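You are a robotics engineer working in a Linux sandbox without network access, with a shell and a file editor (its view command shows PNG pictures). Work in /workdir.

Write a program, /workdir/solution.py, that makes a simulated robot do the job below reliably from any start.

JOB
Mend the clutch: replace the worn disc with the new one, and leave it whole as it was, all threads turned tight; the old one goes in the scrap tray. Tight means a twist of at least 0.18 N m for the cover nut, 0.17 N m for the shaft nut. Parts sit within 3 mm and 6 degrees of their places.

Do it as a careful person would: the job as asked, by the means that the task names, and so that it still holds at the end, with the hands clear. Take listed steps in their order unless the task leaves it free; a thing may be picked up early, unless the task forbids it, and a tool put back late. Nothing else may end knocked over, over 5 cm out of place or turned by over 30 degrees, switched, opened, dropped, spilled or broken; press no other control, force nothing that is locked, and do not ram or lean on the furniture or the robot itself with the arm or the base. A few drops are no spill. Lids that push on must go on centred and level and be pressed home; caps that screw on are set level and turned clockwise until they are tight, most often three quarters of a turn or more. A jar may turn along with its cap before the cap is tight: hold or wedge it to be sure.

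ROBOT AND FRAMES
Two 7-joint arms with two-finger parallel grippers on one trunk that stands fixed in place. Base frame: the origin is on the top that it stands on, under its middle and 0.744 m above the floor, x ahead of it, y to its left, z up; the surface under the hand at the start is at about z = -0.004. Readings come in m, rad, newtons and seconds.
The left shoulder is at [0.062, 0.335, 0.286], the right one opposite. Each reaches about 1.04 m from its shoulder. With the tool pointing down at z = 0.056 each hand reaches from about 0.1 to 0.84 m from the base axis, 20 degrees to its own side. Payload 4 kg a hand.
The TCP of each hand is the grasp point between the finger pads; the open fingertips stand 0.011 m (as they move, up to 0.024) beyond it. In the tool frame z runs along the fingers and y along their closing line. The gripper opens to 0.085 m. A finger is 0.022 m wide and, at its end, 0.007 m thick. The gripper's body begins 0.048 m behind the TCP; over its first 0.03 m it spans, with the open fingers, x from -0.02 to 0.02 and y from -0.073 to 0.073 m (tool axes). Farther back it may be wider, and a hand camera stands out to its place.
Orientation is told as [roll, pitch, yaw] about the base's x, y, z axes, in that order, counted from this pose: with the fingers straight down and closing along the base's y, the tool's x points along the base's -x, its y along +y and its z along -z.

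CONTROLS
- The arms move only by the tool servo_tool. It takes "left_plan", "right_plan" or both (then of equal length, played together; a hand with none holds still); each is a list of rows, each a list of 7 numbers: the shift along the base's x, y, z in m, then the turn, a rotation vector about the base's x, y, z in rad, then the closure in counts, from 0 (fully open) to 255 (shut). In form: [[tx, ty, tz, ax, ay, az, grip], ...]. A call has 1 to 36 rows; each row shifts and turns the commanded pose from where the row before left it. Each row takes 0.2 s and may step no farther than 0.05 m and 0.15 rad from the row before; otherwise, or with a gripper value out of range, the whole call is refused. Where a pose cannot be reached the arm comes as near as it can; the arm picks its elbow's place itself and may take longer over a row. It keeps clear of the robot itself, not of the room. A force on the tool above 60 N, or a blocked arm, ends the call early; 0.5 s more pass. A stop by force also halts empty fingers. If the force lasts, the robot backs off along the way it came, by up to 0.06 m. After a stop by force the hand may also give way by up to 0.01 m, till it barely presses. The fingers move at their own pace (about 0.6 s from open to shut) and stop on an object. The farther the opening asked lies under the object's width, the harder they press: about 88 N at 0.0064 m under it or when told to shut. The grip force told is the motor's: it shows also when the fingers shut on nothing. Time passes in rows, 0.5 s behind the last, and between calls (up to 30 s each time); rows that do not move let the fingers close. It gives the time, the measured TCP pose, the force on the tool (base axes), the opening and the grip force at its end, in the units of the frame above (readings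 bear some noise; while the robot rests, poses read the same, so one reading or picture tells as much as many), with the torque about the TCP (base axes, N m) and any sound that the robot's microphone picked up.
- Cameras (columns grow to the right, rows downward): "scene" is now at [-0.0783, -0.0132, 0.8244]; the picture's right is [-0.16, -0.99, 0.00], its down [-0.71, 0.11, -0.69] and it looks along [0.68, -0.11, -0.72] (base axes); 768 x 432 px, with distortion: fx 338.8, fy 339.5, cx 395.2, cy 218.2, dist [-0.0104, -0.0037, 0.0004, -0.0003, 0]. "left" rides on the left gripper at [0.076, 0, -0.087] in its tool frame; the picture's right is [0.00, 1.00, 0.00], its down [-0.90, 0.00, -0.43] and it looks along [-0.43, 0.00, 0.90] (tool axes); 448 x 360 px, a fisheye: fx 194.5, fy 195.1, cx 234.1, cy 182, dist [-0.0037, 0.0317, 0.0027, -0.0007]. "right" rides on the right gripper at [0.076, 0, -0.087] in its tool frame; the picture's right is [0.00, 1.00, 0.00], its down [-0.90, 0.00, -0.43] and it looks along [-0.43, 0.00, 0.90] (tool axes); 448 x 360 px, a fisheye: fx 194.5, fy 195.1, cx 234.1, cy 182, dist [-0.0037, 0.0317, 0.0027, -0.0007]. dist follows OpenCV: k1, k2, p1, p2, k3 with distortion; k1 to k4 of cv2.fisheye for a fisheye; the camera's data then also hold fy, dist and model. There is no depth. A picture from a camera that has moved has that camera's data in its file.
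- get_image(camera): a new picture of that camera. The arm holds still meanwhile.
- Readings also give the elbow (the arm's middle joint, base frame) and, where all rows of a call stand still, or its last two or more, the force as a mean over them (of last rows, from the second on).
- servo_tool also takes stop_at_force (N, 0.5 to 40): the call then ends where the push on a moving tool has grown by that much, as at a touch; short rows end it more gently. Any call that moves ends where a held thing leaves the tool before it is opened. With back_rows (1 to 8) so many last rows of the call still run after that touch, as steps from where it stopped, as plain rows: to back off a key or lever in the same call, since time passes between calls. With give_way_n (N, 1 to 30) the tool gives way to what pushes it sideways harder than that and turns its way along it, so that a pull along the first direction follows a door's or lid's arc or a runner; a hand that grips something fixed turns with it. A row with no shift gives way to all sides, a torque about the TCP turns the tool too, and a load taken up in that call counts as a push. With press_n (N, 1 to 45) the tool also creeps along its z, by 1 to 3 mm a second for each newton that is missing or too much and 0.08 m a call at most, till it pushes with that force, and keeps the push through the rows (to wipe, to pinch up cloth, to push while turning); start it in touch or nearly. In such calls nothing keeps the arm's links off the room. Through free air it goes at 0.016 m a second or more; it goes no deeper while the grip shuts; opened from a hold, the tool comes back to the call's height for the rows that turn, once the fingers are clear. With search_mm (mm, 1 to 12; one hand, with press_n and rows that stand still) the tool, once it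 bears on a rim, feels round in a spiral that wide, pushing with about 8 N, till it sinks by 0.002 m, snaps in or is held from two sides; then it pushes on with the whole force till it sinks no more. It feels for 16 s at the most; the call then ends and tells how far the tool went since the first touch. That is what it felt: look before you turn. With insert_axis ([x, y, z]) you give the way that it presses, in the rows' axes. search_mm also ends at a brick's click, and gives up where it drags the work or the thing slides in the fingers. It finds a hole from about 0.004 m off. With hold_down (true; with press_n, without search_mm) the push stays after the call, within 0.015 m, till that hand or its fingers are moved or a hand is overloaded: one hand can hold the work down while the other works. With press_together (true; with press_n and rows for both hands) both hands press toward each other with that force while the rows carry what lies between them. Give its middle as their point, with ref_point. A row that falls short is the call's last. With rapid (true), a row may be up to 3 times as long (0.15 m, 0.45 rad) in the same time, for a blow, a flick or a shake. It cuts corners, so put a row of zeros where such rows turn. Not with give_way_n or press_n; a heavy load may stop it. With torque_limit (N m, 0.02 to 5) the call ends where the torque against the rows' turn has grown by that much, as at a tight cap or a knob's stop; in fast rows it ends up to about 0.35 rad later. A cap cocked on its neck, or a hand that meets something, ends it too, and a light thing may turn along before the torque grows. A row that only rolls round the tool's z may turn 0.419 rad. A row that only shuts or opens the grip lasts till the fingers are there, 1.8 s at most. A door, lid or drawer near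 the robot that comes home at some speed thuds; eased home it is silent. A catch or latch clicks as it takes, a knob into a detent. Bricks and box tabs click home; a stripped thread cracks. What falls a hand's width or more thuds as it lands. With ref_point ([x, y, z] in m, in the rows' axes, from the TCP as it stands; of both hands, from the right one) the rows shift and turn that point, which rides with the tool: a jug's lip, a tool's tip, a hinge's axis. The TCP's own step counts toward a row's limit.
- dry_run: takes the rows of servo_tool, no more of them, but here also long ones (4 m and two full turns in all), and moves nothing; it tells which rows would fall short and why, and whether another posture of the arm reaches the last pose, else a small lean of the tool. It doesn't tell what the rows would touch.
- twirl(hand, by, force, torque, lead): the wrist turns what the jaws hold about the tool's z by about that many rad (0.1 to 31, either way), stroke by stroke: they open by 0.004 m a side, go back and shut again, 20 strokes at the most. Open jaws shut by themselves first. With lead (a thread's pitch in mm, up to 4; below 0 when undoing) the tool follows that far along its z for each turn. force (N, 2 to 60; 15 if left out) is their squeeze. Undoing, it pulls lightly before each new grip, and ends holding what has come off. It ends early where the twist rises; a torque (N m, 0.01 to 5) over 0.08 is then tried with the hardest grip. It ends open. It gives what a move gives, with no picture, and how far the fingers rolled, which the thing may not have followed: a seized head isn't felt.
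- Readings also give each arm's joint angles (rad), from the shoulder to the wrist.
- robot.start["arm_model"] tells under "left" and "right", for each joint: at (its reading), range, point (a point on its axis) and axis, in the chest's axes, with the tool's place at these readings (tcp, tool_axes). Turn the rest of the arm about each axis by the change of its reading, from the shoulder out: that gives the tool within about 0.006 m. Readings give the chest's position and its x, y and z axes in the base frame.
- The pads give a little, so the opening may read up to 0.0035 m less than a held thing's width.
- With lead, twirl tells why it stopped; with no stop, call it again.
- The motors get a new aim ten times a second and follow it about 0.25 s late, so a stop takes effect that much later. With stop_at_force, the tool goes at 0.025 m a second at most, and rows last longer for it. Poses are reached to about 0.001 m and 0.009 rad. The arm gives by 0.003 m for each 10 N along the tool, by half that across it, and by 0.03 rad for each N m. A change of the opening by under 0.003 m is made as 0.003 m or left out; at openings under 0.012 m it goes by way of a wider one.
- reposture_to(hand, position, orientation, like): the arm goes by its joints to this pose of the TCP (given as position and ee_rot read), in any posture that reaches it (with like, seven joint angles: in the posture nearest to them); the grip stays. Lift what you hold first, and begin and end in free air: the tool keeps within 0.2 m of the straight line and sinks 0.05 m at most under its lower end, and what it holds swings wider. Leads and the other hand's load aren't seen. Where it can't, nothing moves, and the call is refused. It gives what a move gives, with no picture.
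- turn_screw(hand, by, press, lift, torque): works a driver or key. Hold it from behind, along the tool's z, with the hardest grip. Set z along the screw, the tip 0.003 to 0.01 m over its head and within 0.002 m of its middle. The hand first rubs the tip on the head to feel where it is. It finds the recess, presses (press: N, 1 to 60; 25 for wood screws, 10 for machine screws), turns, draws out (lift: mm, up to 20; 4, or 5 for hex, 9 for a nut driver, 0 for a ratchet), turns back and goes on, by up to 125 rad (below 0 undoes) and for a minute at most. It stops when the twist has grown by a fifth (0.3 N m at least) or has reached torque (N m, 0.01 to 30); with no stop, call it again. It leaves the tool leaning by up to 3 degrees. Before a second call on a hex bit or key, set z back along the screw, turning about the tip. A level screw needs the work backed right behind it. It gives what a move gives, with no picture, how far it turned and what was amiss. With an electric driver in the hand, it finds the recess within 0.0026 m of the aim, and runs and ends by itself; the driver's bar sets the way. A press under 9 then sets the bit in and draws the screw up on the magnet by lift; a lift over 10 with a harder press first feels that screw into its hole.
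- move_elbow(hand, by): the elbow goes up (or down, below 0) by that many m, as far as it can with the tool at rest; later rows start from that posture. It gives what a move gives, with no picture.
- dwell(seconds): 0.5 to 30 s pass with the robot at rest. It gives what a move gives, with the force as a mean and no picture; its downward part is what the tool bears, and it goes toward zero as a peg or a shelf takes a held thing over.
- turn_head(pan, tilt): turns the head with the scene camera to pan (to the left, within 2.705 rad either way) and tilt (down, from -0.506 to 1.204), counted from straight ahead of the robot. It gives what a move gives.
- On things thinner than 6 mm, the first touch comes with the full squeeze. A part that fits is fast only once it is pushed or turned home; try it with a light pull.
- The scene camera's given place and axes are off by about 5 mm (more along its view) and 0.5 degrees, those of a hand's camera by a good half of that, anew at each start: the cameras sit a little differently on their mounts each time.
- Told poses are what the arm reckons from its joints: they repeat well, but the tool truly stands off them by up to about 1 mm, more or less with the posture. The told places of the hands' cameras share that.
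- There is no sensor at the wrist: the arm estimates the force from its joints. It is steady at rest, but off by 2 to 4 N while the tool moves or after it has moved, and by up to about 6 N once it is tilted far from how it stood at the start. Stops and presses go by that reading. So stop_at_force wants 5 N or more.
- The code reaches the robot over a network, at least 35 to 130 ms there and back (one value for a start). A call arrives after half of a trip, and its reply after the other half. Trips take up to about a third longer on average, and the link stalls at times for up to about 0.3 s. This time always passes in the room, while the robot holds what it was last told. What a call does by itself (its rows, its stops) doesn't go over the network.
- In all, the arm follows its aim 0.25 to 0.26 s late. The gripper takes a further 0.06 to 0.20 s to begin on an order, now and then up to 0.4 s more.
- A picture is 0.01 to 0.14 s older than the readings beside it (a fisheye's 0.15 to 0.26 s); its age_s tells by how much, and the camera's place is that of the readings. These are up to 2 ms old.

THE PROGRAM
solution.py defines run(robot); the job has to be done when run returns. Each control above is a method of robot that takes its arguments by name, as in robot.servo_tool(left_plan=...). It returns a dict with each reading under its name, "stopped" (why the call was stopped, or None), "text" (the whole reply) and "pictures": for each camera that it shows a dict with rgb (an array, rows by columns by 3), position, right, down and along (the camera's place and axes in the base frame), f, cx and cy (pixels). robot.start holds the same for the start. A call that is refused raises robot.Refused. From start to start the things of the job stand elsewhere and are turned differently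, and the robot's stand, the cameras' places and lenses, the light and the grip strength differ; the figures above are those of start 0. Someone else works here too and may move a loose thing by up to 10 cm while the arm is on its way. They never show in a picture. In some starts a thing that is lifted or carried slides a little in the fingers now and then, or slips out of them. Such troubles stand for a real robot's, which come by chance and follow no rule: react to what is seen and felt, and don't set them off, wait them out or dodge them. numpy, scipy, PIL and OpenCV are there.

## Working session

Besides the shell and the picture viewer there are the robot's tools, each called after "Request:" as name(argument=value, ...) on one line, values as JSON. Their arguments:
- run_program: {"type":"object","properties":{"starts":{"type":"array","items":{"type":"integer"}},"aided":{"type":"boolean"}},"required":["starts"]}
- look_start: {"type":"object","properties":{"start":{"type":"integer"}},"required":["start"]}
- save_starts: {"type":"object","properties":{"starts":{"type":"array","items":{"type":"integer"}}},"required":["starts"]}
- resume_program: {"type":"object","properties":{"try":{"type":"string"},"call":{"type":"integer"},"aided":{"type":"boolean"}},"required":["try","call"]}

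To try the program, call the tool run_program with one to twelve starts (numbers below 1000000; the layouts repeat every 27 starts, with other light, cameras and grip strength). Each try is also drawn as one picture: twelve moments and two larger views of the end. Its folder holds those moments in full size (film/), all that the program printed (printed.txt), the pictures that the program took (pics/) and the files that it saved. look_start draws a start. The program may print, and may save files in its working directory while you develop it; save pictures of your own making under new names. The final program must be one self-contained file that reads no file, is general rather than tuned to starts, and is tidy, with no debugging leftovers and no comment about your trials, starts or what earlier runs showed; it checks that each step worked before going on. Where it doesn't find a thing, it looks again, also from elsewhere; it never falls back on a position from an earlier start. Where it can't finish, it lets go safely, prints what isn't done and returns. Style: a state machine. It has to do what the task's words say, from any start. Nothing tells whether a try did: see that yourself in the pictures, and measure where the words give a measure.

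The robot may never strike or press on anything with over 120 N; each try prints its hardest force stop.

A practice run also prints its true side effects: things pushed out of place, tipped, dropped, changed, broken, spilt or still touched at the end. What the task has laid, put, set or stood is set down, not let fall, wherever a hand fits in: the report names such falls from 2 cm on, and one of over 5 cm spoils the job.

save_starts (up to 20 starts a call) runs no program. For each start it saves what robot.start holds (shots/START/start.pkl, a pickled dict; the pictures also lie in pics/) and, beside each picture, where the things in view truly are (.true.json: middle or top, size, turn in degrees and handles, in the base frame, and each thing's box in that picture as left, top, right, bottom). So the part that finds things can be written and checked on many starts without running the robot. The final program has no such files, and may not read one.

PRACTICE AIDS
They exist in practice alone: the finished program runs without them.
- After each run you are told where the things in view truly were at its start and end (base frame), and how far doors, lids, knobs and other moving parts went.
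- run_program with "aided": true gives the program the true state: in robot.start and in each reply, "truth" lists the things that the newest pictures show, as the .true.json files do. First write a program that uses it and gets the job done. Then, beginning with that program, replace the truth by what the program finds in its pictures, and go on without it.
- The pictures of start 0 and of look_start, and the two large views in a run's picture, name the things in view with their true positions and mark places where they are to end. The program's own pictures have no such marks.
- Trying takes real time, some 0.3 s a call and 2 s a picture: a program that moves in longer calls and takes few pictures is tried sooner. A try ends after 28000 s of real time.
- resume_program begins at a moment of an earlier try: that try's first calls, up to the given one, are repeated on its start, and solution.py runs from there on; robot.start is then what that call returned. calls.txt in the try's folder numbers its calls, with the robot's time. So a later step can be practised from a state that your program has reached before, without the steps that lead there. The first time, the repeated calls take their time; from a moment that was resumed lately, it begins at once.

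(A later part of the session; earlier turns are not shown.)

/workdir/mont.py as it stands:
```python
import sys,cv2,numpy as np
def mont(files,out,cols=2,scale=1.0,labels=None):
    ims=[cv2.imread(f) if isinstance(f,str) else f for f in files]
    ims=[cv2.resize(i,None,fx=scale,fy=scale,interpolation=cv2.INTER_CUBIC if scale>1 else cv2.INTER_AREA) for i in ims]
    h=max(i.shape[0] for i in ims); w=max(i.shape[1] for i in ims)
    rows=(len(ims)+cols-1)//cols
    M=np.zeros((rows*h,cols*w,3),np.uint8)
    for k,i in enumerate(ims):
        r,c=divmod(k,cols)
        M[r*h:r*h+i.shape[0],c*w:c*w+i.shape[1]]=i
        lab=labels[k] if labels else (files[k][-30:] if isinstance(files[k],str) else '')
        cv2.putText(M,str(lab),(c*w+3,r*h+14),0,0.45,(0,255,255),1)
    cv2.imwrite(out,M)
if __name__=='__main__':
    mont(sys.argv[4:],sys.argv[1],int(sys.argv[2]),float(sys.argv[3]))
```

View /workdir/v/a.png

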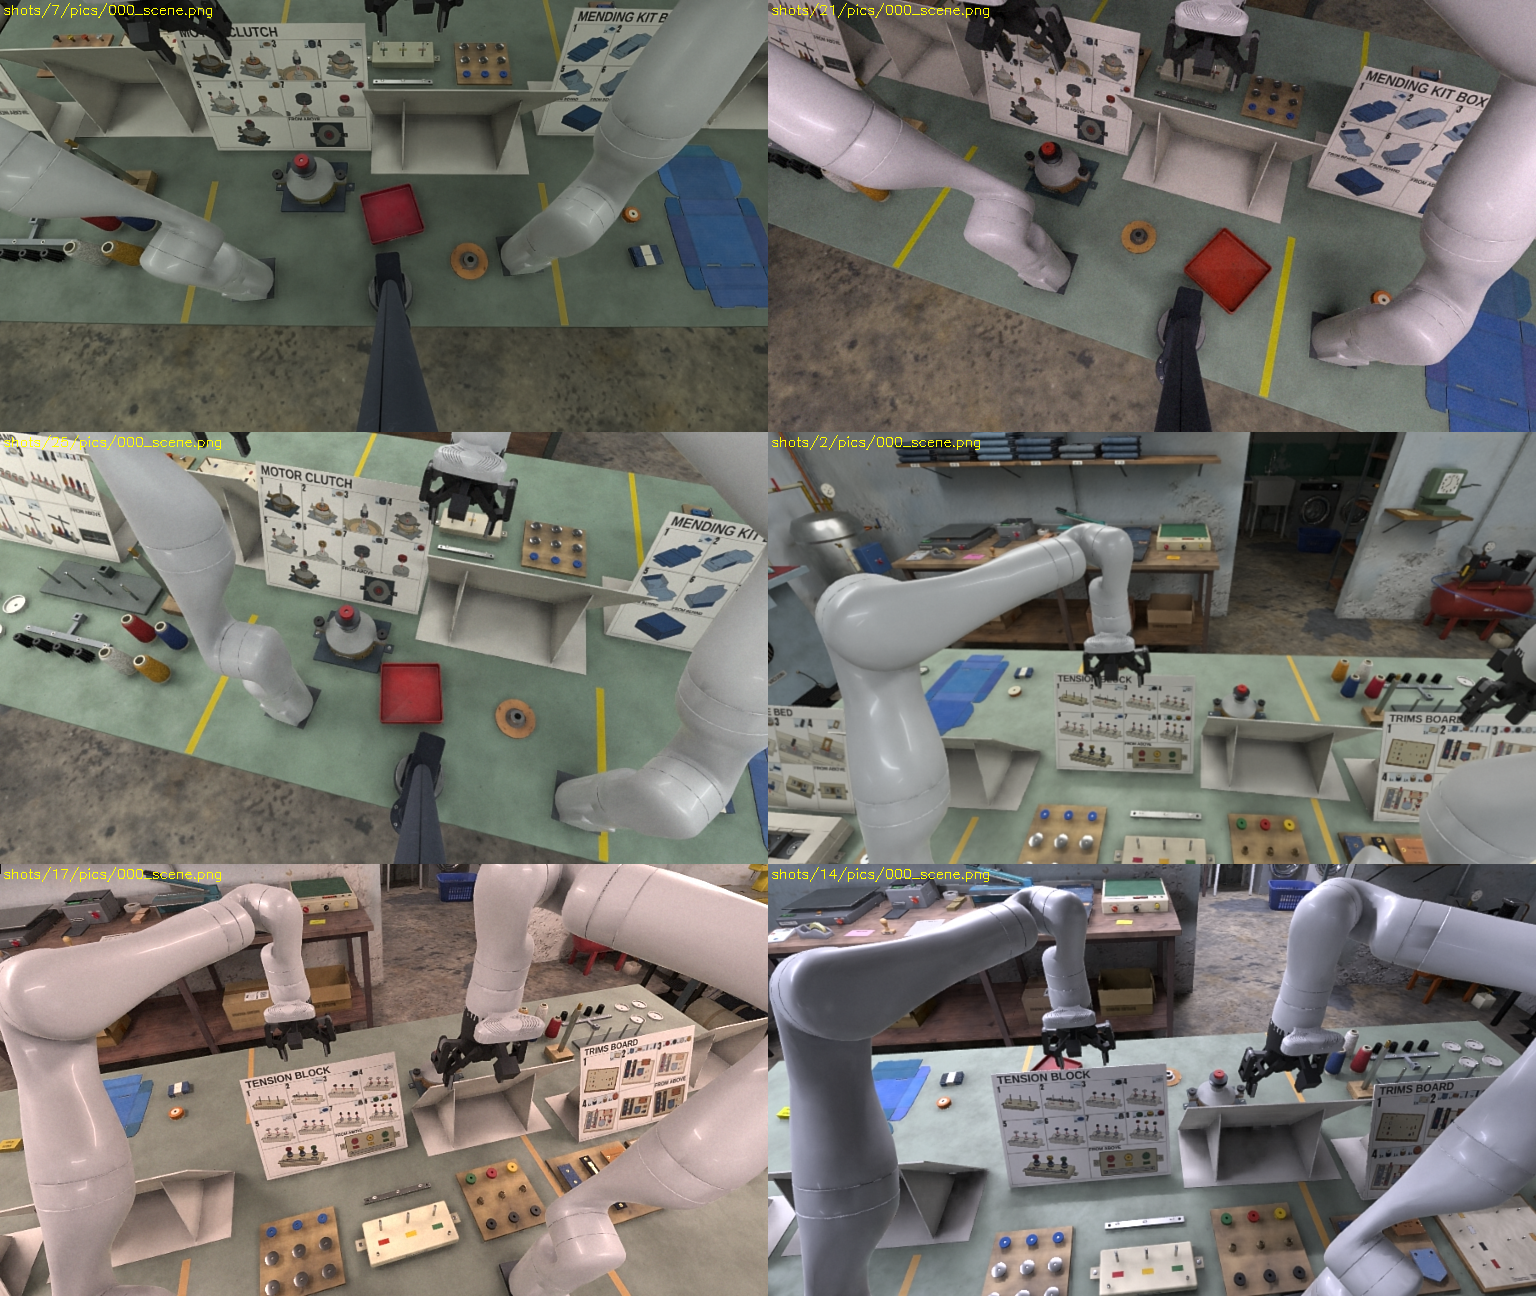

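```bash
cd /workdir; mkdir -p dev; cat > dev/base.py <<'E'
import numpy as np, cv2, pickle
from scipy.spatial.transform import Rotation as Rot
R0=np.diag([-1.,1.,-1.])
def Rof(rpy): return Rot.from_euler('xyz',rpy).as_matrix()@R0
def rpyof(R): return Rot.from_matrix(R@R0).as_euler('xyz')
def grip_of(w): return float(np.clip(255*(1-w/0.085),0,255))
class Bot:
    def __init__(s,robot):
        s.r=robot; s.last=robot.start; s.g={'left':0,'right':0}; s.n=0
    def pose(s,h): return np.array(s.last[h+'_position']),Rof(s.last[h+'_ee_rot'])
    def call(s,name,**k):
        o=getattr(s.r,name)(**k)
        if 'left_position' in o: s.last=o
        return o
    def move(s,h,p=None,R=None,g=None,step=0.04,astep=0.14,hold=1,**k):
        p0,Ra=s.pose(h)
        p=p0 if p is None else np.array(p,float); R=Ra if R is None else R
        if g is not None: s.g[h]=g
        rv=Rot.from_matrix(R@Ra.T).as_rotvec(); d=p-p0
        n=int(max(1,np.ceil(np.linalg.norm(d)/step),np.ceil(np.linalg.norm(rv)/astep)))
        rows=[list(d/n)+list(rv/n)+[s.g[h]]]*n+[[0]*6+[s.g[h]]]*hold
        while rows:
            o=s.call('servo_tool',**{h+'_plan':rows[:36]},**k); rows=rows[36:]
            if o['stopped']: print('STOP',o['stopped']); break
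        return o
    def pic(s,c,name=None):
        o=s.call('get_image',camera=c); s.n+=1
        pickle.dump({k:v for k,v in o.items()},open(f'p{s.n:03d}_{name or c}.pkl','wb'))
        return o['pictures'][c]
E
cat > dev/e1.py <<'E'
def run(robot):
    b=Bot(robot)
    print(robot.start.get('truth'))
    o=b.move('left',[0.30,0.25,0.33]); print(o['text'], o.keys(), o.get('pictures',{}).keys())
    c=np.array([0.303,0.179,0])
    # leaflet
    for y in (0.36,0.27,0.18,0.09):
        for z,x in ((0.235,0.47),(0.17,0.43)):
            o=b.move('left',[x,y,z+0.03],Rof([0,-0.75,0])); 
            p=b.pic('left')
            print(o['left_position'],o['left_ee_rot'],o['left_force'])
    b.move('left',[0.30,0.18,0.3],Rof([0,0,0]))
    o=b.move('left',[0.303,0.179,0.19]); b.pic('left')
    o=b.move('left',[0.33,0.179,0.17]); b.pic('left')
    o=b.move('left',[0.28,0.179,0.17],Rof([0,0,0])); b.pic('left')
    o=b.move('left',[0.303,0.179,0.19],Rof([0,0,-1.57])); b.pic('left')
    o=b.move('left',[0.303,0.24,0.16],Rof([0,0,-1.57])); b.pic('left')
    o=b.move('left',[0.303,0.29,0.10],Rof([0,0,-1.57])); b.pic('left')
    print(o['text'])
    o=b.move('right',[0.2,-0.03,0.2],Rof([0,0,0])); b.pic('right')
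    o=b.move('right',[0.2,-0.1,0.2],Rof([0,0,-1.57])); b.pic('right')
    o=b.move('right',[0.06,-0.19,0.12],Rof([0,0,-1.57])); b.pic('right')
    o=b.move('right',[0.06,-0.19,0.05],Rof([0,0,-1.57])); o=b.call('get_image',camera='right')
    print(o['text'],o.keys(),o.get('truth'))
E
cat dev/base.py dev/e1.py > solution.py
```

```text
(no output)
```

Request:
run_program(starts=[7], aided=true)

```text
start 7: the program ran to its end; ended at 41 s after 38 calls; force stops 0; side effects: none; picture: runs/004_start7/film.png
truly, at the start (base frame, m): new disc middle [0.059, -0.202, 0.009], turned 127.0 degrees; clutch cover middle [0.303, 0.179, 0.071], turned -96.0 degrees; belt pulley middle [0.303, 0.179, 0.117], turned -96.0 degrees; cover nut middle [0.311, 0.259, 0.065], turned -84.0 degrees; cover nut middle [0.295, 0.1, 0.064], turned -96.0 degrees; shaft nut middle [0.303, 0.179, 0.135], turned -96.0 degrees; scrap tray top [0.201, -0.021, 0.002], turned -80.0 degrees; leaflet middle [0.522, 0.227, 0.137], turned -96.0 degrees; leaflet middle [0.406, -0.203, 0.137], turned 84.0 degrees; scrap tray middle [0.201, -0.021, 0.009], turned -80.0 degrees
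truly, at the end (base frame, m): new disc middle [0.059, -0.202, 0.009], turned 127.0 degrees; clutch cover middle [0.303, 0.179, 0.071], turned -96.0 degrees; belt pulley middle [0.303, 0.179, 0.117], turned -96.0 degrees; cover nut middle [0.311, 0.259, 0.065], turned -84.0 degrees; cover nut middle [0.295, 0.1, 0.064], turned -96.0 degrees; shaft nut middle [0.303, 0.179, 0.135], turned -96.0 degrees; scrap tray top [0.201, -0.021, 0.002], turned -80.0 degrees; leaflet middle [0.522, 0.227, 0.137], turned -96.0 degrees; scrap tray middle [0.201, -0.021, 0.009], turned -80.0 degrees; leaflet middle [0.405, -0.205, 0.137], turned 84.0 degrees; overlock cone middle [0.237, 0.618, 0.049], turned -96.0 degrees; overlock cone middle [0.147, 0.627, 0.049], turned -96.0 degrees; mast block middle [0.351, 0.657, 0.013], turned -96.0 degrees; overlock cone middle [0.246, 0.708, 0.049], turned -96.0 degrees
_finger_force: 0.0
right_joint angles: [0.644, 0.211, -0.058, 1.278, 0.012, 1.653, 2.442]
right_elbow: [0.133, -0.2821, 0.6969]
left joints allow a turn about the tool's z of: [0.349, -6.283]
chest position: [-0.0001, 0.0001, 0.2856]
chest axes: [[1.0, 0.0001, 0.0], [-0.0001, 1.0, 0.0], [0.0, 0.0, 1.0]]
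head pan, tilt: [-0.098, 1.208]
taken dict_keys(['stopped', 'text', 'taken', 'truth', 'pictures']) [{'name': 'new disc', 'centre': [0.059, -0.202, 0.009], 'size': [0.094, 0.094, 0.022], 'yaw': 127.0, 'tilt': 0, 'foot_top_z': [-0.002, 0.02]}, {'name': 'clutch cover', 'centre': [0.303, 0.179, 0.071], 'size': [0.182, 0.124, 0.05], 'yaw': -96.0, 'tilt': 0, 'foot_top_z': [0.046, 0.096]}, {'name': 'belt pulley', 'centre': [0.303, 0.179, 0.117], 'size': [0.058, 0.058, 0.018], 'yaw': -96.0, 'tilt': 0, 'foot_top_z': [0.108, 0.126]}, {'name': 'cover nut', 'centre': [0.311, 0.259, 0.065], 'size': [0.026, 0.026, 0.021], 'yaw': -84.0, 'tilt': 0, 'foot_top_z': [0.054, 0.075]}, {'name': 'cover nut', 'centre': [0.295, 0.1, 0.064], 'size': [0.026, 0.026, 0.021], 'yaw': -96.0, 'tilt': 0, 'foot_top_z': [0.053, 0.074]}, {'name': 'shaft nut', 'centre': [0.303, 0.179, 0.135], 'size': [0.032, 0.032, 0.016], 'yaw': -96.0, 'tilt': 0, 'foot_top_z': [0.127, 0.143]}, {'name': 'scrap tray', 'top': [0.201, -0.021, 0.002], 'size': [0.13, 0.126], 'yaw': -80.0}, {'name': 'leaflet', 'centre': [0.522, 0.227, 0.137], 'size': [0.439, 0.201, 0.277], 'yaw': -96.0, 'tilt': 0, 'foot_top_z': [-0.002, 0.276]}, {'name': 'scrap tray', 'centre': [0.201, -0.021, 0.009], 'size': [0.141, 0.138, 0.021], 'yaw': -80.0, 'tilt': 0, 'foot_top_z': [-0.002, 0.02]}, {'name': 'leaflet', 'centre': [0.405, -0.205, 0.137], 'size': [0.439, 0.201, 0.277], 'yaw': 84.0, 'tilt': 0, 'foot_top_z': [-0.002, 0.276]}, {'name': 'overlock cone', 'centre': [0.237, 0.618, 0.049], 'size': [0.051, 0.051, 0.1], 'yaw': -96.0, 'tilt': 0, 'foot_top_z': [-0.002, 0.099]}, {'name': 'square mast', 'centre': [0.351, 0.657, 0.114], 'size': [0.014, 0.014, 0.215], 'yaw': -96.0, 'tilt': 0, 'foot_top_z': [0.006, 0.222]}, {'name': 'overlock cone', 'centre': [0.147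, 0.627, 0.049], 'size': [0.051, 0.051, 0.1], 'yaw': -96.0, 'tilt': 0, 'foot_top_z': [-0.002, 0.099]}, {'name': 'mast block', 'centre': [0.351, 0.657, 0.013], 'size': [0.071, 0.071, 0.028], 'yaw': -96.0, 'tilt': 0, 'foot_top_z': [-0.002, 0.027]}, {'name': 'overlock cone', 'centre': [0.246, 0.708, 0.049], 'size': [0.051, 0.051, 0.1], 'yaw': -96.0, 'tilt': 0, 'foot_top_z': [-0.002, 0.099]}]
```

```bash
cd /workdir; ls -R runs/004_start7 | head -80; cat runs/004_start7/calls.txt | cut -c1-200; head -c 5000 runs/004_start7/printed.txt | tail -c 3200
```

```text
runs/004_start7:
calls.txt
film
film.png
p001_left.pkl
p002_left.pkl
p003_left.pkl
p004_left.pkl
p005_left.pkl
p006_left.pkl
p007_left.pkl
p008_left.pkl
p009_left.pkl
p010_left.pkl
p011_left.pkl
p012_left.pkl
p013_left.pkl
p014_left.pkl
p015_right.pkl
p016_right.pkl
p017_right.pkl
pics
printed.txt
solution.py

runs/004_start7/film:
00_0s.png
01_6s.png
02_6s.png
03_13s.png
04_18s.png
05_23s.png
06_23s.png
07_29s.png
08_34s.png
09_40s.png
10_40s.png
11_41s.png

runs/004_start7/pics:
000_left.json
000_left.png
000_right.json
000_right.png
000_scene.json
000_scene.png
003_left.json
003_left.png
005_left.json
005_left.png
008_left.json
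008_left.png
011_left.json
011_left.png
013_left.json
013_left.png
015_left.json
015_left.png
017_left.json
017_left.png
020_left.json
020_left.png
024_left.json
024_left.png
026_left.json
026_left.png
028_left.json
028_left.png
031_left.json
031_left.png
033_left.json
033_left.png
035_left.json
035_left.png
038_right.json
038_right.png
040_right.json
040_right.png
043_right.json
043_right.png
1 1.4 s servo_tool
2 3.6 s servo_tool
3 3.7 s get_image
4 4.7 s servo_tool
5 4.8 s get_image
6 6.4 s servo_tool
7 6.5 s get_image
8 13.3 s servo_tool
9 13.4 s get_image
10 15.1 s servo_tool
11 15.2 s get_image
12 16.7 s servo_tool
13 16.8 s get_image
14 18.2 s servo_tool
15 18.3 s get_image
16 19.5 s servo_tool
17 19.7 s get_image
18 21.9 s servo_tool
19 23.4 s servo_tool
20 23.5 s get_image
21 24.5 s servo_tool
22 24.6 s get_image
23 25.9 s servo_tool
24 26.0 s get_image
25 29.2 s servo_tool
26 29.3 s get_image
27 30.5 s servo_tool
28 30.6 s get_image
29 31.9 s servo_tool
30 32.0 s get_image
31 34.2 s servo_tool
32 34.4 s get_image
33 37.6 s servo_tool
34 37.7 s get_image
35 39.7 s servo_tool
36 39.8 s get_image
37 40.6 s servo_tool
38 40.9 s get_image
0]
right_opening: 0.0851
right_finger_force: 0.1
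right_joint angles: [0.644, 0.211, -0.058, 1.278, 0.012, 1.655, 2.442]
right_elbow: [0.1329, -0.2821, 0.6972]
left joints allow a turn about the tool's z of: [1.745, -5.76]
chest position: [-0.0001, 0.0001, 0.2856]
chest axes: [[1.0, 0.0, 0.0], [0.0, 1.0, 0.0], [0.0, 0.0, 1.0]]
head pan, tilt: [-0.098, 1.208] dict_keys(['stopped', 'text', 'time_s', 'left_position', 'left_ee_rot', 'left_force', 'left_torque', 'left_opening', 'left_finger_force', 'left_joint angles', 'left_elbow', 'right_position', 'right_ee_rot', 'right_force', 'right_torque', 'right_opening', 'right_finger_force', 'right_joint angles', 'right_elbow', "left joints allow a turn about the tool's z of", 'chest position', 'chest axes', 'head pan, tilt', 'truth', 'pictures']) dict_keys([])
[0.47, 0.3603, 0.265] [-0.003, -0.747, 0.002] [1.0, -1.0, 1.2]
[0.4505, 0.3594, 0.2328] [-0.005, -0.749, 0.002] [1.8, -0.4, -0.5]
[0.4701, 0.2698, 0.2653] [0.007, -0.749, -0.005] [0.8, -1.1, 1.5]
[0.4395, 0.2702, 0.2148] [0.005, -0.747, -0.004] [2.6, 0.0, 1.0]
[0.4703, 0.1794, 0.265] [-0.003, -0.754, 0.003] [0.6, -0.6, 0.4]
[0.4298, 0.1806, 0.1999] [-0.003, -0.754, 0.003] [0.4, 0.2, 1.7]
[0.4698, 0.0896, 0.2645] [-0.002, -0.747, 0.003] [-0.1, 0.4, 2.0]
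[0.4303, 0.0905, 0.2007] [-0.003, -0.749, 0.004] [-0.6, -0.5, -0.4]
time_s: 31.9
left_position: [0.303, 0.2898, 0.0999]
left_ee_rot: [-0.002, 0.0, -1.571]
left_force: [0.6, -0.7, -0.5]
left_torque: [0.12, 0.08, -0.01]
left_opening: 0.0851
left_finger_force: 0.0
left_joint angles: [-0.689, 1.307, -1.881, 2.4, 1.164, 1.578, 2.96]
left_elbow: [0.3628, 0.598, 0.401]
right_position: [0.3691, -0.0756, 0.4135]
right_ee_rot: [-0.002, 0.0, -0.002]
right_force: [-0.2, 0.2, 0.3]
right_torque: [-0.04, -0.07, 0.01]
right_opening: 0.0851
right_finger_force: 0.0
right_joint angles: [0.644, 0.211, -0.058, 1.278, 0.012, 1.653, 2.442]
right_elbow: [0.133, -0.2821, 0.6969]
left joints allow a turn about the tool's z of: [0.349, -6.283]
chest position: [-0.0001, 0.0001, 0.2856]
chest axes: [[1.0, 0.0001, 0.0], [-0.0001, 1.0, 0.0], [0.0, 0.0, 1.0]]
head pan, tilt: [-0.098, 1.208]
taken dict_keys(['stopped', 'text', 'taken', 'truth', 'pictures']) [{'name': 'new disc', 'centre': [0.059, -0.202, 0.009], 'size': [0.094, 0.094, 0.022], 'yaw': 127.0, 'tilt': 0, 'foot_top_z': [-0.002, 0.02]}, {'name': 'clutch cover', 'centre': [0.303, 0.179, 0.071], 'size': [0.182, 0.124, 0.05], 'yaw': -96.0, 'tilt': 0, 'foot_top_z': [0.046, 0.096]}, {'name': 'belt pulley', 'centre': [0.303, 0.179, 0.117], 'size': [0.058, 0.058, 0.018], 'yaw': -96.0, 'tilt': 0, 'foot_top_z': [0.108, 0.126]}, {'name': 'cover nut', 'centre': [0.311, 0.259, 0.065], 'size': [0.026, 0.026, 0.021], 'yaw': -84.0, 'tilt': 0, 'foot_top_z': [0.054, 0.075]}, {'name': 'cover nut', 'centre': [0.295, 0.1, 0.064], 'size': [0.026, 0.026, 0.021], 'yaw': -96.0, 'tilt': 0, 'foot_top_z': [0.053, 0.074]}, {'name': 'shaft nut', 'centre': [0.303, 0.179, 0.135], 'size': [0.032, 0.032, 0.016], 'yaw': -96.0, 'tilt': 0, 'foot_top_z': [0.127, 0.143]}, {'name':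 'scrap tray', 'top': [0.201, -0.021, 0.002], 'size': [0.13, 0.126], 'yaw': -80.0}, {'name': 'leaflet', 'centre': [0.522, 0.227, 0.
```

View /workdir/runs/004_start7/film.png

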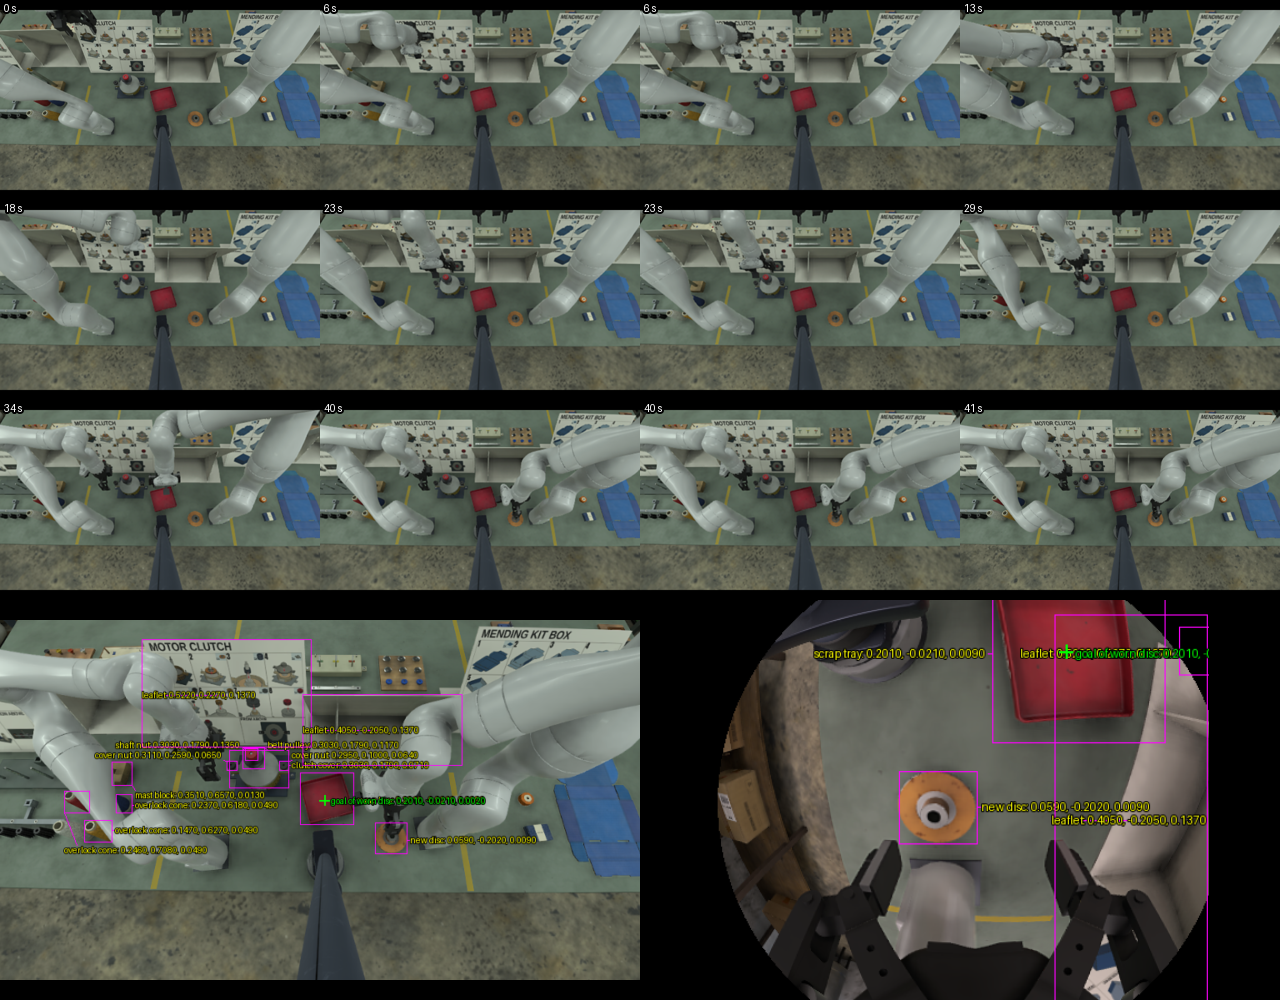

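```bash
cd /workdir; P=runs/004_start7/pics; python3 - <<'E'
import cv2
from mont import mont
P='runs/004_start7/pics/'
ims=[cv2.rotate(cv2.imread(P+f'{n:03d}_left.png'),cv2.ROTATE_180) for n in (3,5,8,11,13,15,17,20)]
mont([ims[i] for i in (0,2,4,3,5,7)],'v/a.png',3,1.4,labels=[1]*8)
E
python3 mont.py v/b.png 3 1.4 $P/{024,026,028,031,033,035}_left.png
```

```text
(no output)
```

View /workdir/v/a.png

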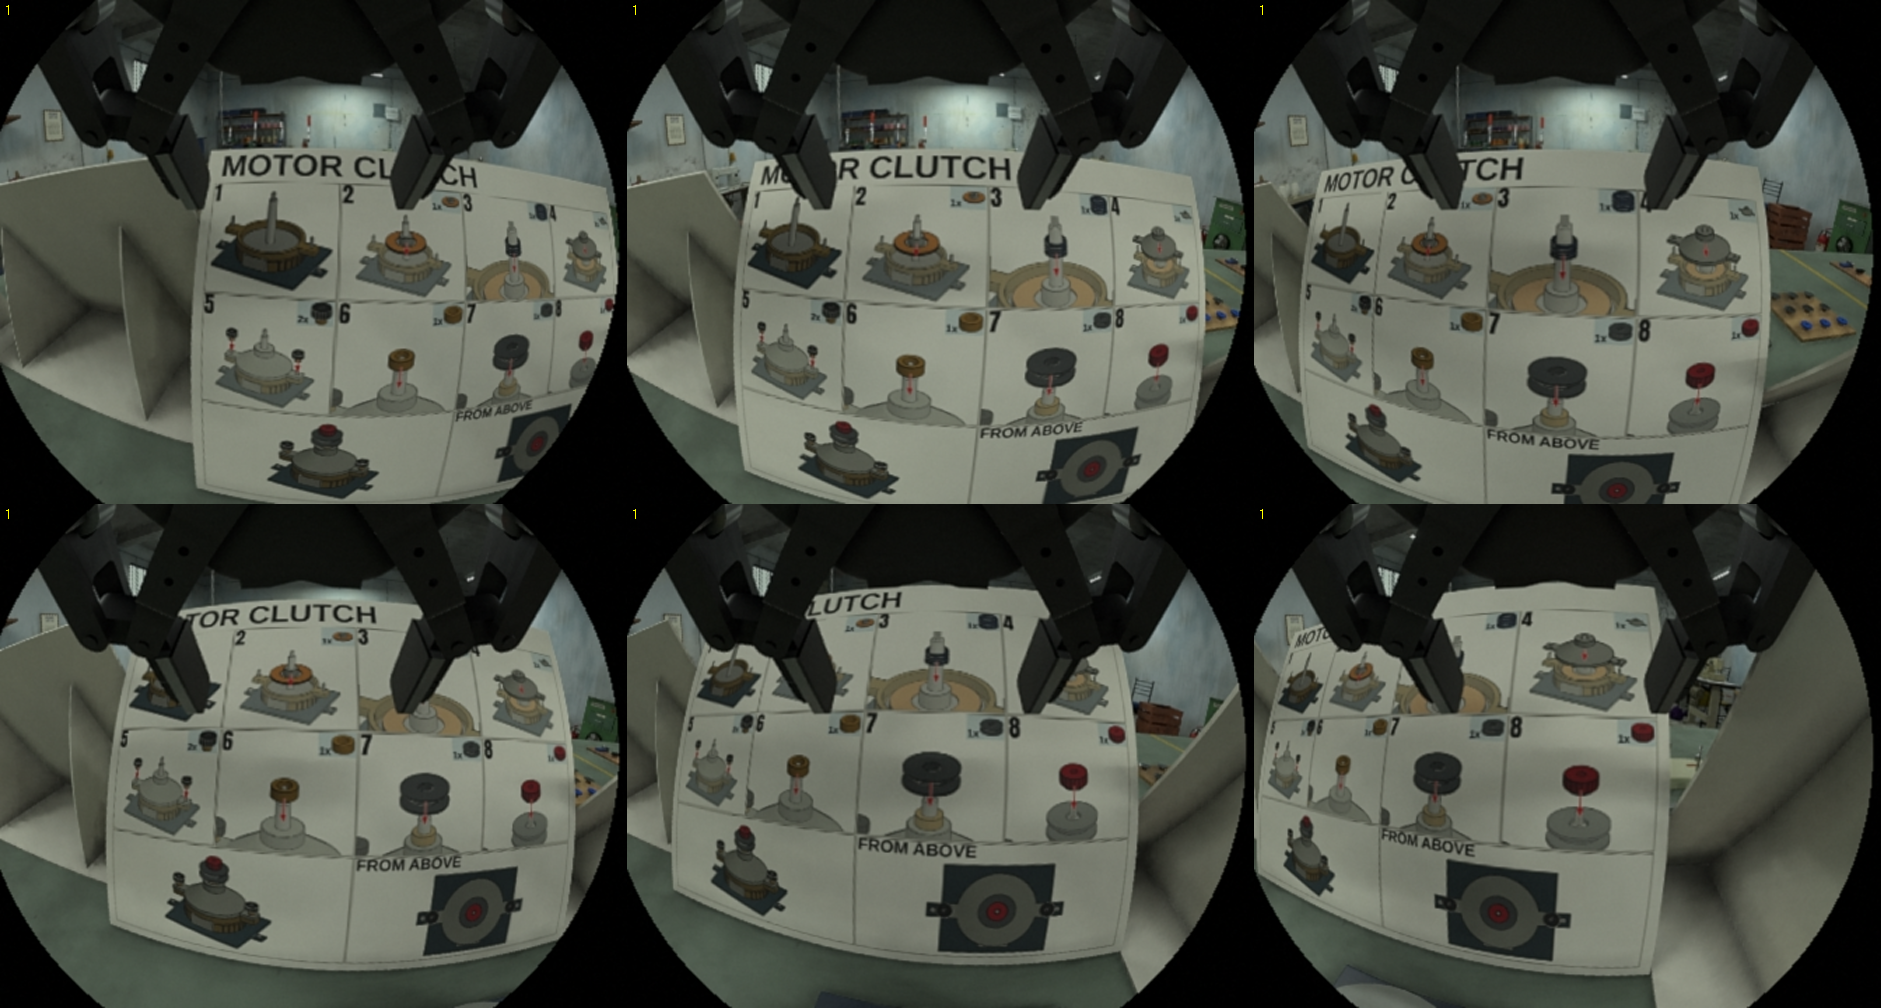

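View /workdir/v/b.png

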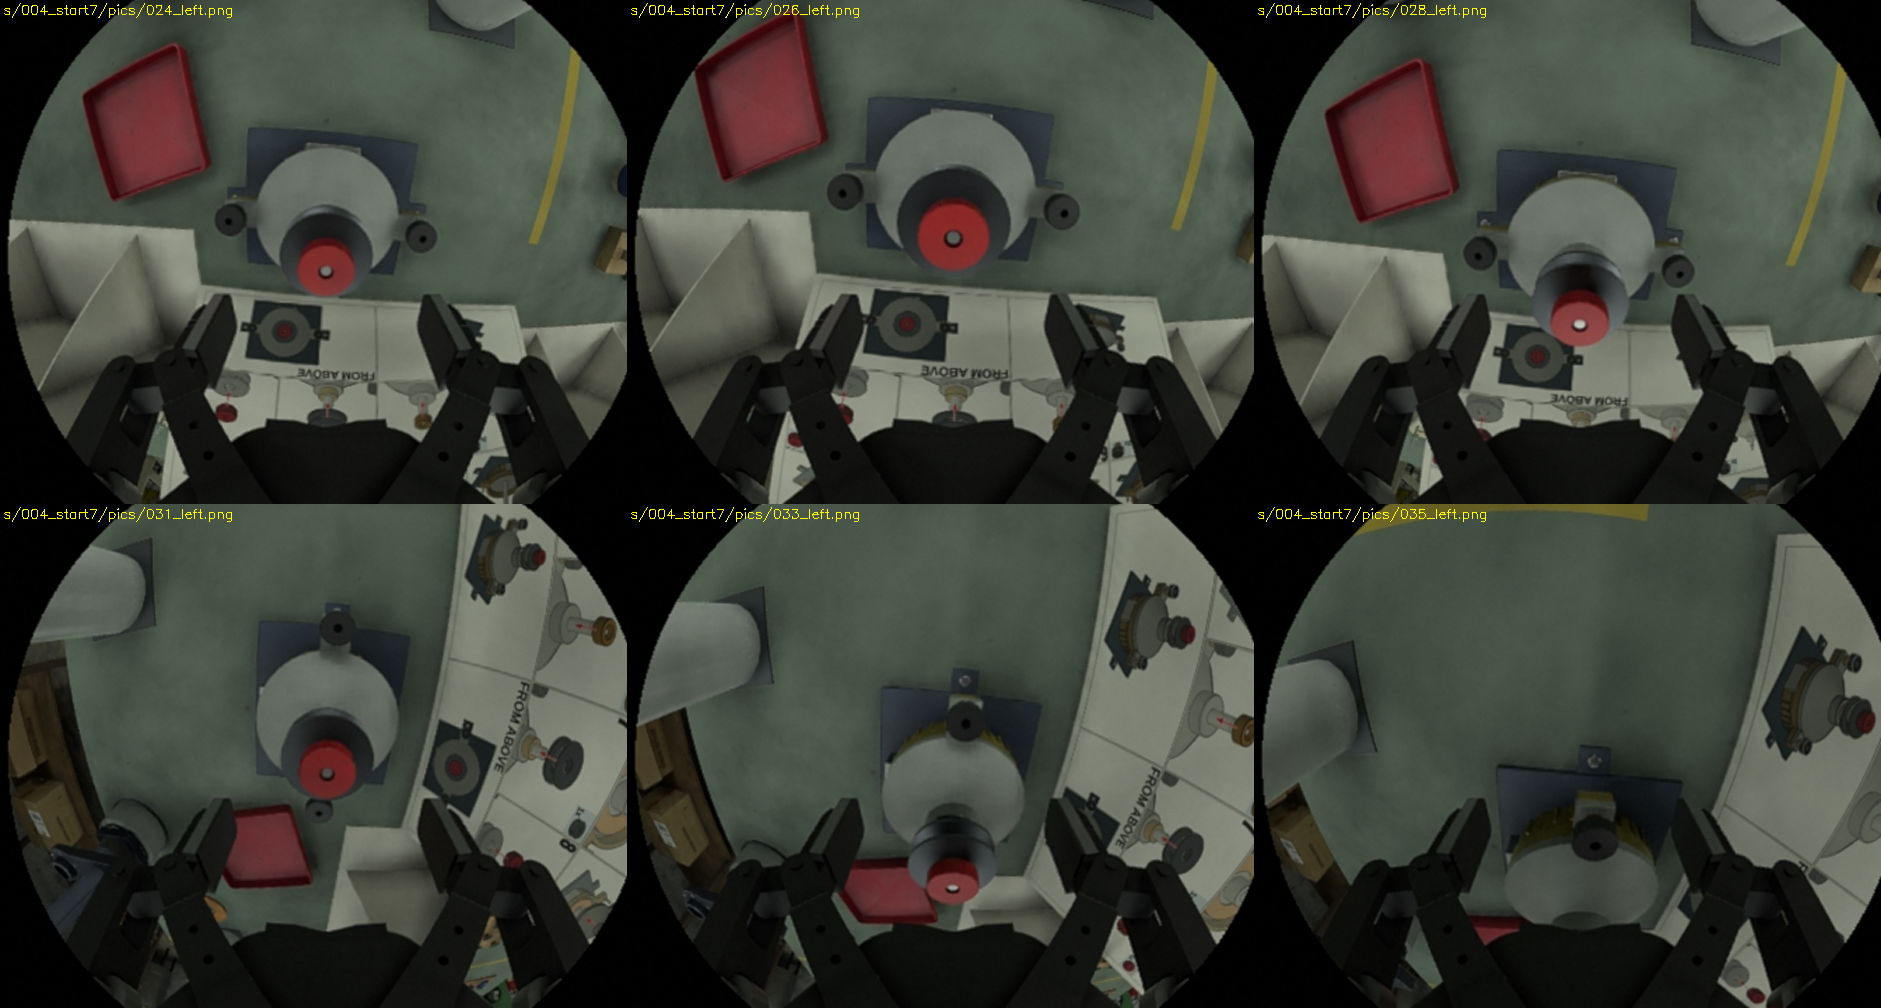

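```bash
cd /workdir; cat >> dev/base.py <<'E'
def tip(w): return 0.011+np.sqrt(0.0575**2-(0.037-(0.085-w)/2)**2)-0.044
SKIP=('tension','felt','eyelet','beehive','leaflet','cone','mast','board','sample','patch','bush ')
def show(o,tag=''):
    for t in o.get('truth') or []:
        if any(k in t['name'] for k in SKIP): continue
        print('   T',tag,t['name'],t.get('centre',t.get('top')),t['size'],t['yaw'],t.get('tilt'),t.get('foot_top_z'),{k:v for k,v in t.items() if k not in('name','centre','top','size','yaw','tilt','foot_top_z')})
def brief(o,h,tag=''):
    extra={k:v for k,v in o.items() if not k.startswith(('left','right','chest','head')) and k not in('text','truth','pictures')}
    print(tag,o[h+'_position'],o[h+'_ee_rot'],'F',o[h+'_force'],'T',o[h+'_torque'],'w',o[h+'_opening'],o[h+'_finger_force'],'q7',o[h+'_joint angles'][6],extra)
E
cat > dev/e2.py <<'E'
def run(robot):
    b=Bot(robot)
    b.move('right',[0.2,-0.05,0.40])
    b.move('right',[0.2,-0.05,0.25],Rof([0,0,1.0]))
    b.move('right',[0.235,0.085,0.135],Rof([0,-1.0,1.0]))
    b.move('left',[0.30,0.18,0.33])
    b.pic('right')
    for g in (20,40,60,80,100,120,140,160,180,200,220,240,255,120):
        o=b.move('left',g=g,hold=3); print(g,o['left_opening'],o['left_finger_force'])
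    o=b.move('left',[0.303,0.179,0.18],Rof([0,0,0])); 
    o=b.move('left',[0.303,0.179,0.1525],Rof([0,0,0])); brief(o,'left')
    b.pic('right'); b.pic('left')
    for i in range(4):
        o=b.call('twirl',hand='left',by=-6.3,force=30,lead=-2,torque=0.5); print(o['text'][:600]); brief(o,'left')
        show(b.call('get_image',camera='right'))
        if o['left_finger_force']>5: break
E
cat dev/base.py dev/e2.py > solution.py
```

```text
(no output)
```

Request:
run_program(starts=[7], aided=true)

```text
start 7: the program ran to its end; ended at 189 s after 31 calls; force stops 0; side effects: none; picture: runs/005_start7/film.png
truly, at the start (base frame, m): new disc middle [0.059, -0.202, 0.009], turned 127.0 degrees; clutch cover middle [0.303, 0.179, 0.071], turned -96.0 degrees; belt pulley middle [0.303, 0.179, 0.117], turned -96.0 degrees; cover nut middle [0.311, 0.259, 0.065], turned -84.0 degrees; cover nut middle [0.295, 0.1, 0.064], turned -96.0 degrees; shaft nut middle [0.303, 0.179, 0.135], turned -96.0 degrees; scrap tray top [0.201, -0.021, 0.002], turned -80.0 degrees; leaflet middle [0.522, 0.227, 0.137], turned -96.0 degrees; leaflet middle [0.406, -0.203, 0.137], turned 84.0 degrees; scrap tray middle [0.201, -0.021, 0.009], turned -80.0 degrees
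truly, at the end (base frame, m): new disc middle [0.059, -0.202, 0.009], turned 127.0 degrees; clutch cover middle [0.303, 0.179, 0.071], turned -96.0 degrees; spacer collar middle [0.303, 0.179, 0.102], turned -96.0 degrees; belt pulley middle [0.303, 0.179, 0.117], turned -96.0 degrees; cover nut middle [0.311, 0.259, 0.065], turned -84.0 degrees; cover nut middle [0.295, 0.1, 0.064], turned -96.0 degrees; shaft nut middle [0.303, 0.179, 0.14], turned -94.0 degrees; scrap tray top [0.201, -0.021, 0.002], turned -80.0 degrees; scrap tray middle [0.201, -0.021, 0.009], turned -80.0 degrees; leaflet middle [0.522, 0.227, 0.137], turned -96.0 degrees; leaflet middle [0.406, -0.203, 0.137], turned 84.0 degrees
.1791, 0.1579] [0.01, 0.0, -3.059] F [1.1, -0.4, -0.8] T [0.08, 0.21, -0.05] w 0.0473 0.1 q7 -1.351 {'stopped': None, 'time_s': 148.2, 'fingers rolled': -6.301, 'strokes': 4}
   T  new disc [0.059, -0.202, 0.009] [0.094, 0.094, 0.022] 127.0 0 [-0.002, 0.02] {}
   T  clutch cover [0.303, 0.179, 0.071] [0.182, 0.124, 0.05] -96.0 0 [0.046, 0.096] {}
   T  spacer collar [0.303, 0.179, 0.102] [0.028, 0.028, 0.012] -96.0 0 [0.096, 0.108] {}
   T  belt pulley [0.303, 0.179, 0.117] [0.058, 0.058, 0.018] -96.0 0 [0.108, 0.126] {}
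   T  cover nut [0.311, 0.259, 0.065] [0.026, 0.026, 0.021] -84.0 0 [0.054, 0.075] {}
   T  cover nut [0.295, 0.1, 0.064] [0.026, 0.026, 0.021] -96.0 0 [0.053, 0.074] {}
   T  shaft nut [0.303, 0.179, 0.138] [0.032, 0.032, 0.016] -95.0 0 [0.13, 0.146] {}
   T  scrap tray [0.201, -0.021, 0.002] [0.13, 0.126] -80.0 None None {}
   T  scrap tray [0.201, -0.021, 0.009] [0.141, 0.138, 0.021] -80.0 0 [-0.002, 0.02] {}
time_s: 188.9
left_position: [0.3031, 0.1796, 0.1603]
left_ee_rot: [0.042, -0.019, -3.03]
left_force: [0.2, -0.7, -0.4]
left_mean force: [0.72, -1.07, -0.89]
left_torque: [0.17, 0.08, 0.13]
left_opening: 0.0473
left_finger_force: 0.1
left_joint angles: [2.529, -0.513, 1.698, 2.258, 0.62, 0.888, -1.337]
left_elbow: [0.232, 0.4349, 0.656]
right_position: [0.227, 0.0531, 0.1628]
right_ee_rot: [0.005, -0.754, 0.993]
right_force: [2.4, -1.7, 0.6]
right_mean force: [2.26, -1.71, 0.43]
right_torque: [0.09, 0.26, 0.31]
right_opening: 0.0851
right_finger_force: 0.1
right_joint angles: [0.393, 0.89, -1.
 [0.3031, 0.1796, 0.1603] [0.042, -0.019, -3.03] F [0.2, -0.7, -0.4] T [0.17, 0.08, 0.13] w 0.0473 0.1 q7 -1.337 {'stopped': None, 'time_s': 188.9, 'fingers rolled': -6.301, 'strokes': 4}
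   T  new disc [0.059, -0.202, 0.009] [0.094, 0.094, 0.022] 127.0 0 [-0.002, 0.02] {}
   T  clutch cover [0.303, 0.179, 0.071] [0.182, 0.124, 0.05] -96.0 0 [0.046, 0.096] {}
   T  spacer collar [0.303, 0.179, 0.102] [0.028, 0.028, 0.012] -96.0 0 [0.096, 0.108] {}
   T  belt pulley [0.303, 0.179, 0.117] [0.058, 0.058, 0.018] -96.0 0 [0.108, 0.126] {}
   T  cover nut [0.311, 0.259, 0.065] [0.026, 0.026, 0.021] -84.0 0 [0.054, 0.075] {}
   T  cover nut [0.295, 0.1, 0.064] [0.026, 0.026, 0.021] -96.0 0 [0.053, 0.074] {}
   T  shaft nut [0.303, 0.179, 0.14] [0.032, 0.032, 0.016] -94.0 0 [0.132, 0.148] {}
   T  scrap tray [0.201, -0.021, 0.002] [0.13, 0.126] -80.0 None None {}
   T  scrap tray [0.201, -0.021, 0.009] [0.141, 0.138, 0.021] -80.0 0 [-0.002, 0.02] {}
```

```bash
cd /workdir; grep -vE "^(left_|right_|chest|head|time_s|   T  (new|clutch|spacer|belt|cover|scrap))" runs/005_start7/printed.txt | cut -c1-300; tail -12 runs/005_start7/calls.txt; ls runs/005_start7/pics/*.png; python3 mont.py v/a.png 3 1.4 $(ls runs/005_start7/pics/*.png | tail -7 | head -6)
```

```text
20 0.0783 0.2
40 0.0724 0.1
60 0.0651 0.0
80 0.0583 0.1
100 0.0524 0.1
120 0.0451 0.1
140 0.0385 0.0
160 0.0312 0.0
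180 0.0253 0.1
200 0.0185 0.1
220 0.0112 0.0
240 0.0048 0.1
255 0.0 50.5
120 0.0455 0.0
 [0.3025, 0.179, 0.1523] [0.0, 0.003, 0.002] F [2.3, 0.8, -0.8] T [-0.06, 0.38, 0.16] w 0.0455 0.1 q7 1.892 {'stopped': None, 'time_s': 37.5}
 [0.3031, 0.1789, 0.1543] [0.005, -0.004, -3.115] F [0.8, -1.0, -0.8] T [0.19, 0.03, 0.18] w 0.0473 0.1 q7 -1.178 {'stopped': None, 'time_s': 66.4, 'fingers rolled': -6.301, 'strokes': 3}
   T  shaft nut [0.303, 0.179, 0.136] [0.032, 0.032, 0.016] -95.0 0 [0.128, 0.144] {}
 [0.3037, 0.1792, 0.1562] [0.016, -0.002, -3.087] F [0.0, 1.8, -1.1] T [-0.33, 0.0, 0.07] w 0.0473 0.1 q7 -1.307 {'stopped': None, 'time_s': 107.2, 'fingers rolled': -6.301, 'strokes': 4}
   T  shaft nut [0.303, 0.179, 0.137] [0.032, 0.032, 0.016] -96.0 0 [0.129, 0.145] {}
 [0.3033, 0.1791, 0.1579] [0.01, 0.0, -3.059] F [1.1, -0.4, -0.8] T [0.08, 0.21, -0.05] w 0.0473 0.1 q7 -1.351 {'stopped': None, 'time_s': 148.2, 'fingers rolled': -6.301, 'strokes': 4}
   T  shaft nut [0.303, 0.179, 0.138] [0.032, 0.032, 0.016] -95.0 0 [0.13, 0.146] {}
 [0.3031, 0.1796, 0.1603] [0.042, -0.019, -3.03] F [0.2, -0.7, -0.4] T [0.17, 0.08, 0.13] w 0.0473 0.1 q7 -1.337 {'stopped': None, 'time_s': 188.9, 'fingers rolled': -6.301, 'strokes': 4}
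   T  shaft nut [0.303, 0.179, 0.14] [0.032, 0.032, 0.016] -94.0 0 [0.132, 0.148] {}
20 36.5 s servo_tool
21 37.5 s servo_tool
22 37.7 s get_image
23 37.8 s get_image
24 66.4 s twirl
25 66.5 s get_image
26 107.2 s twirl
27 107.3 s get_image
28 148.2 s twirl
29 148.3 s get_image
30 188.9 s twirl
31 189.1 s get_image
runs/005_start7/pics/000_left.png
runs/005_start7/pics/000_right.png
runs/005_start7/pics/000_scene.png
runs/005_start7/pics/006_right.png
runs/005_start7/pics/027_right.png
runs/005_start7/pics/028_left.png
runs/005_start7/pics/031_right.png
runs/005_start7/pics/034_right.png
runs/005_start7/pics/037_right.png
runs/005_start7/pics/040_right.png
```

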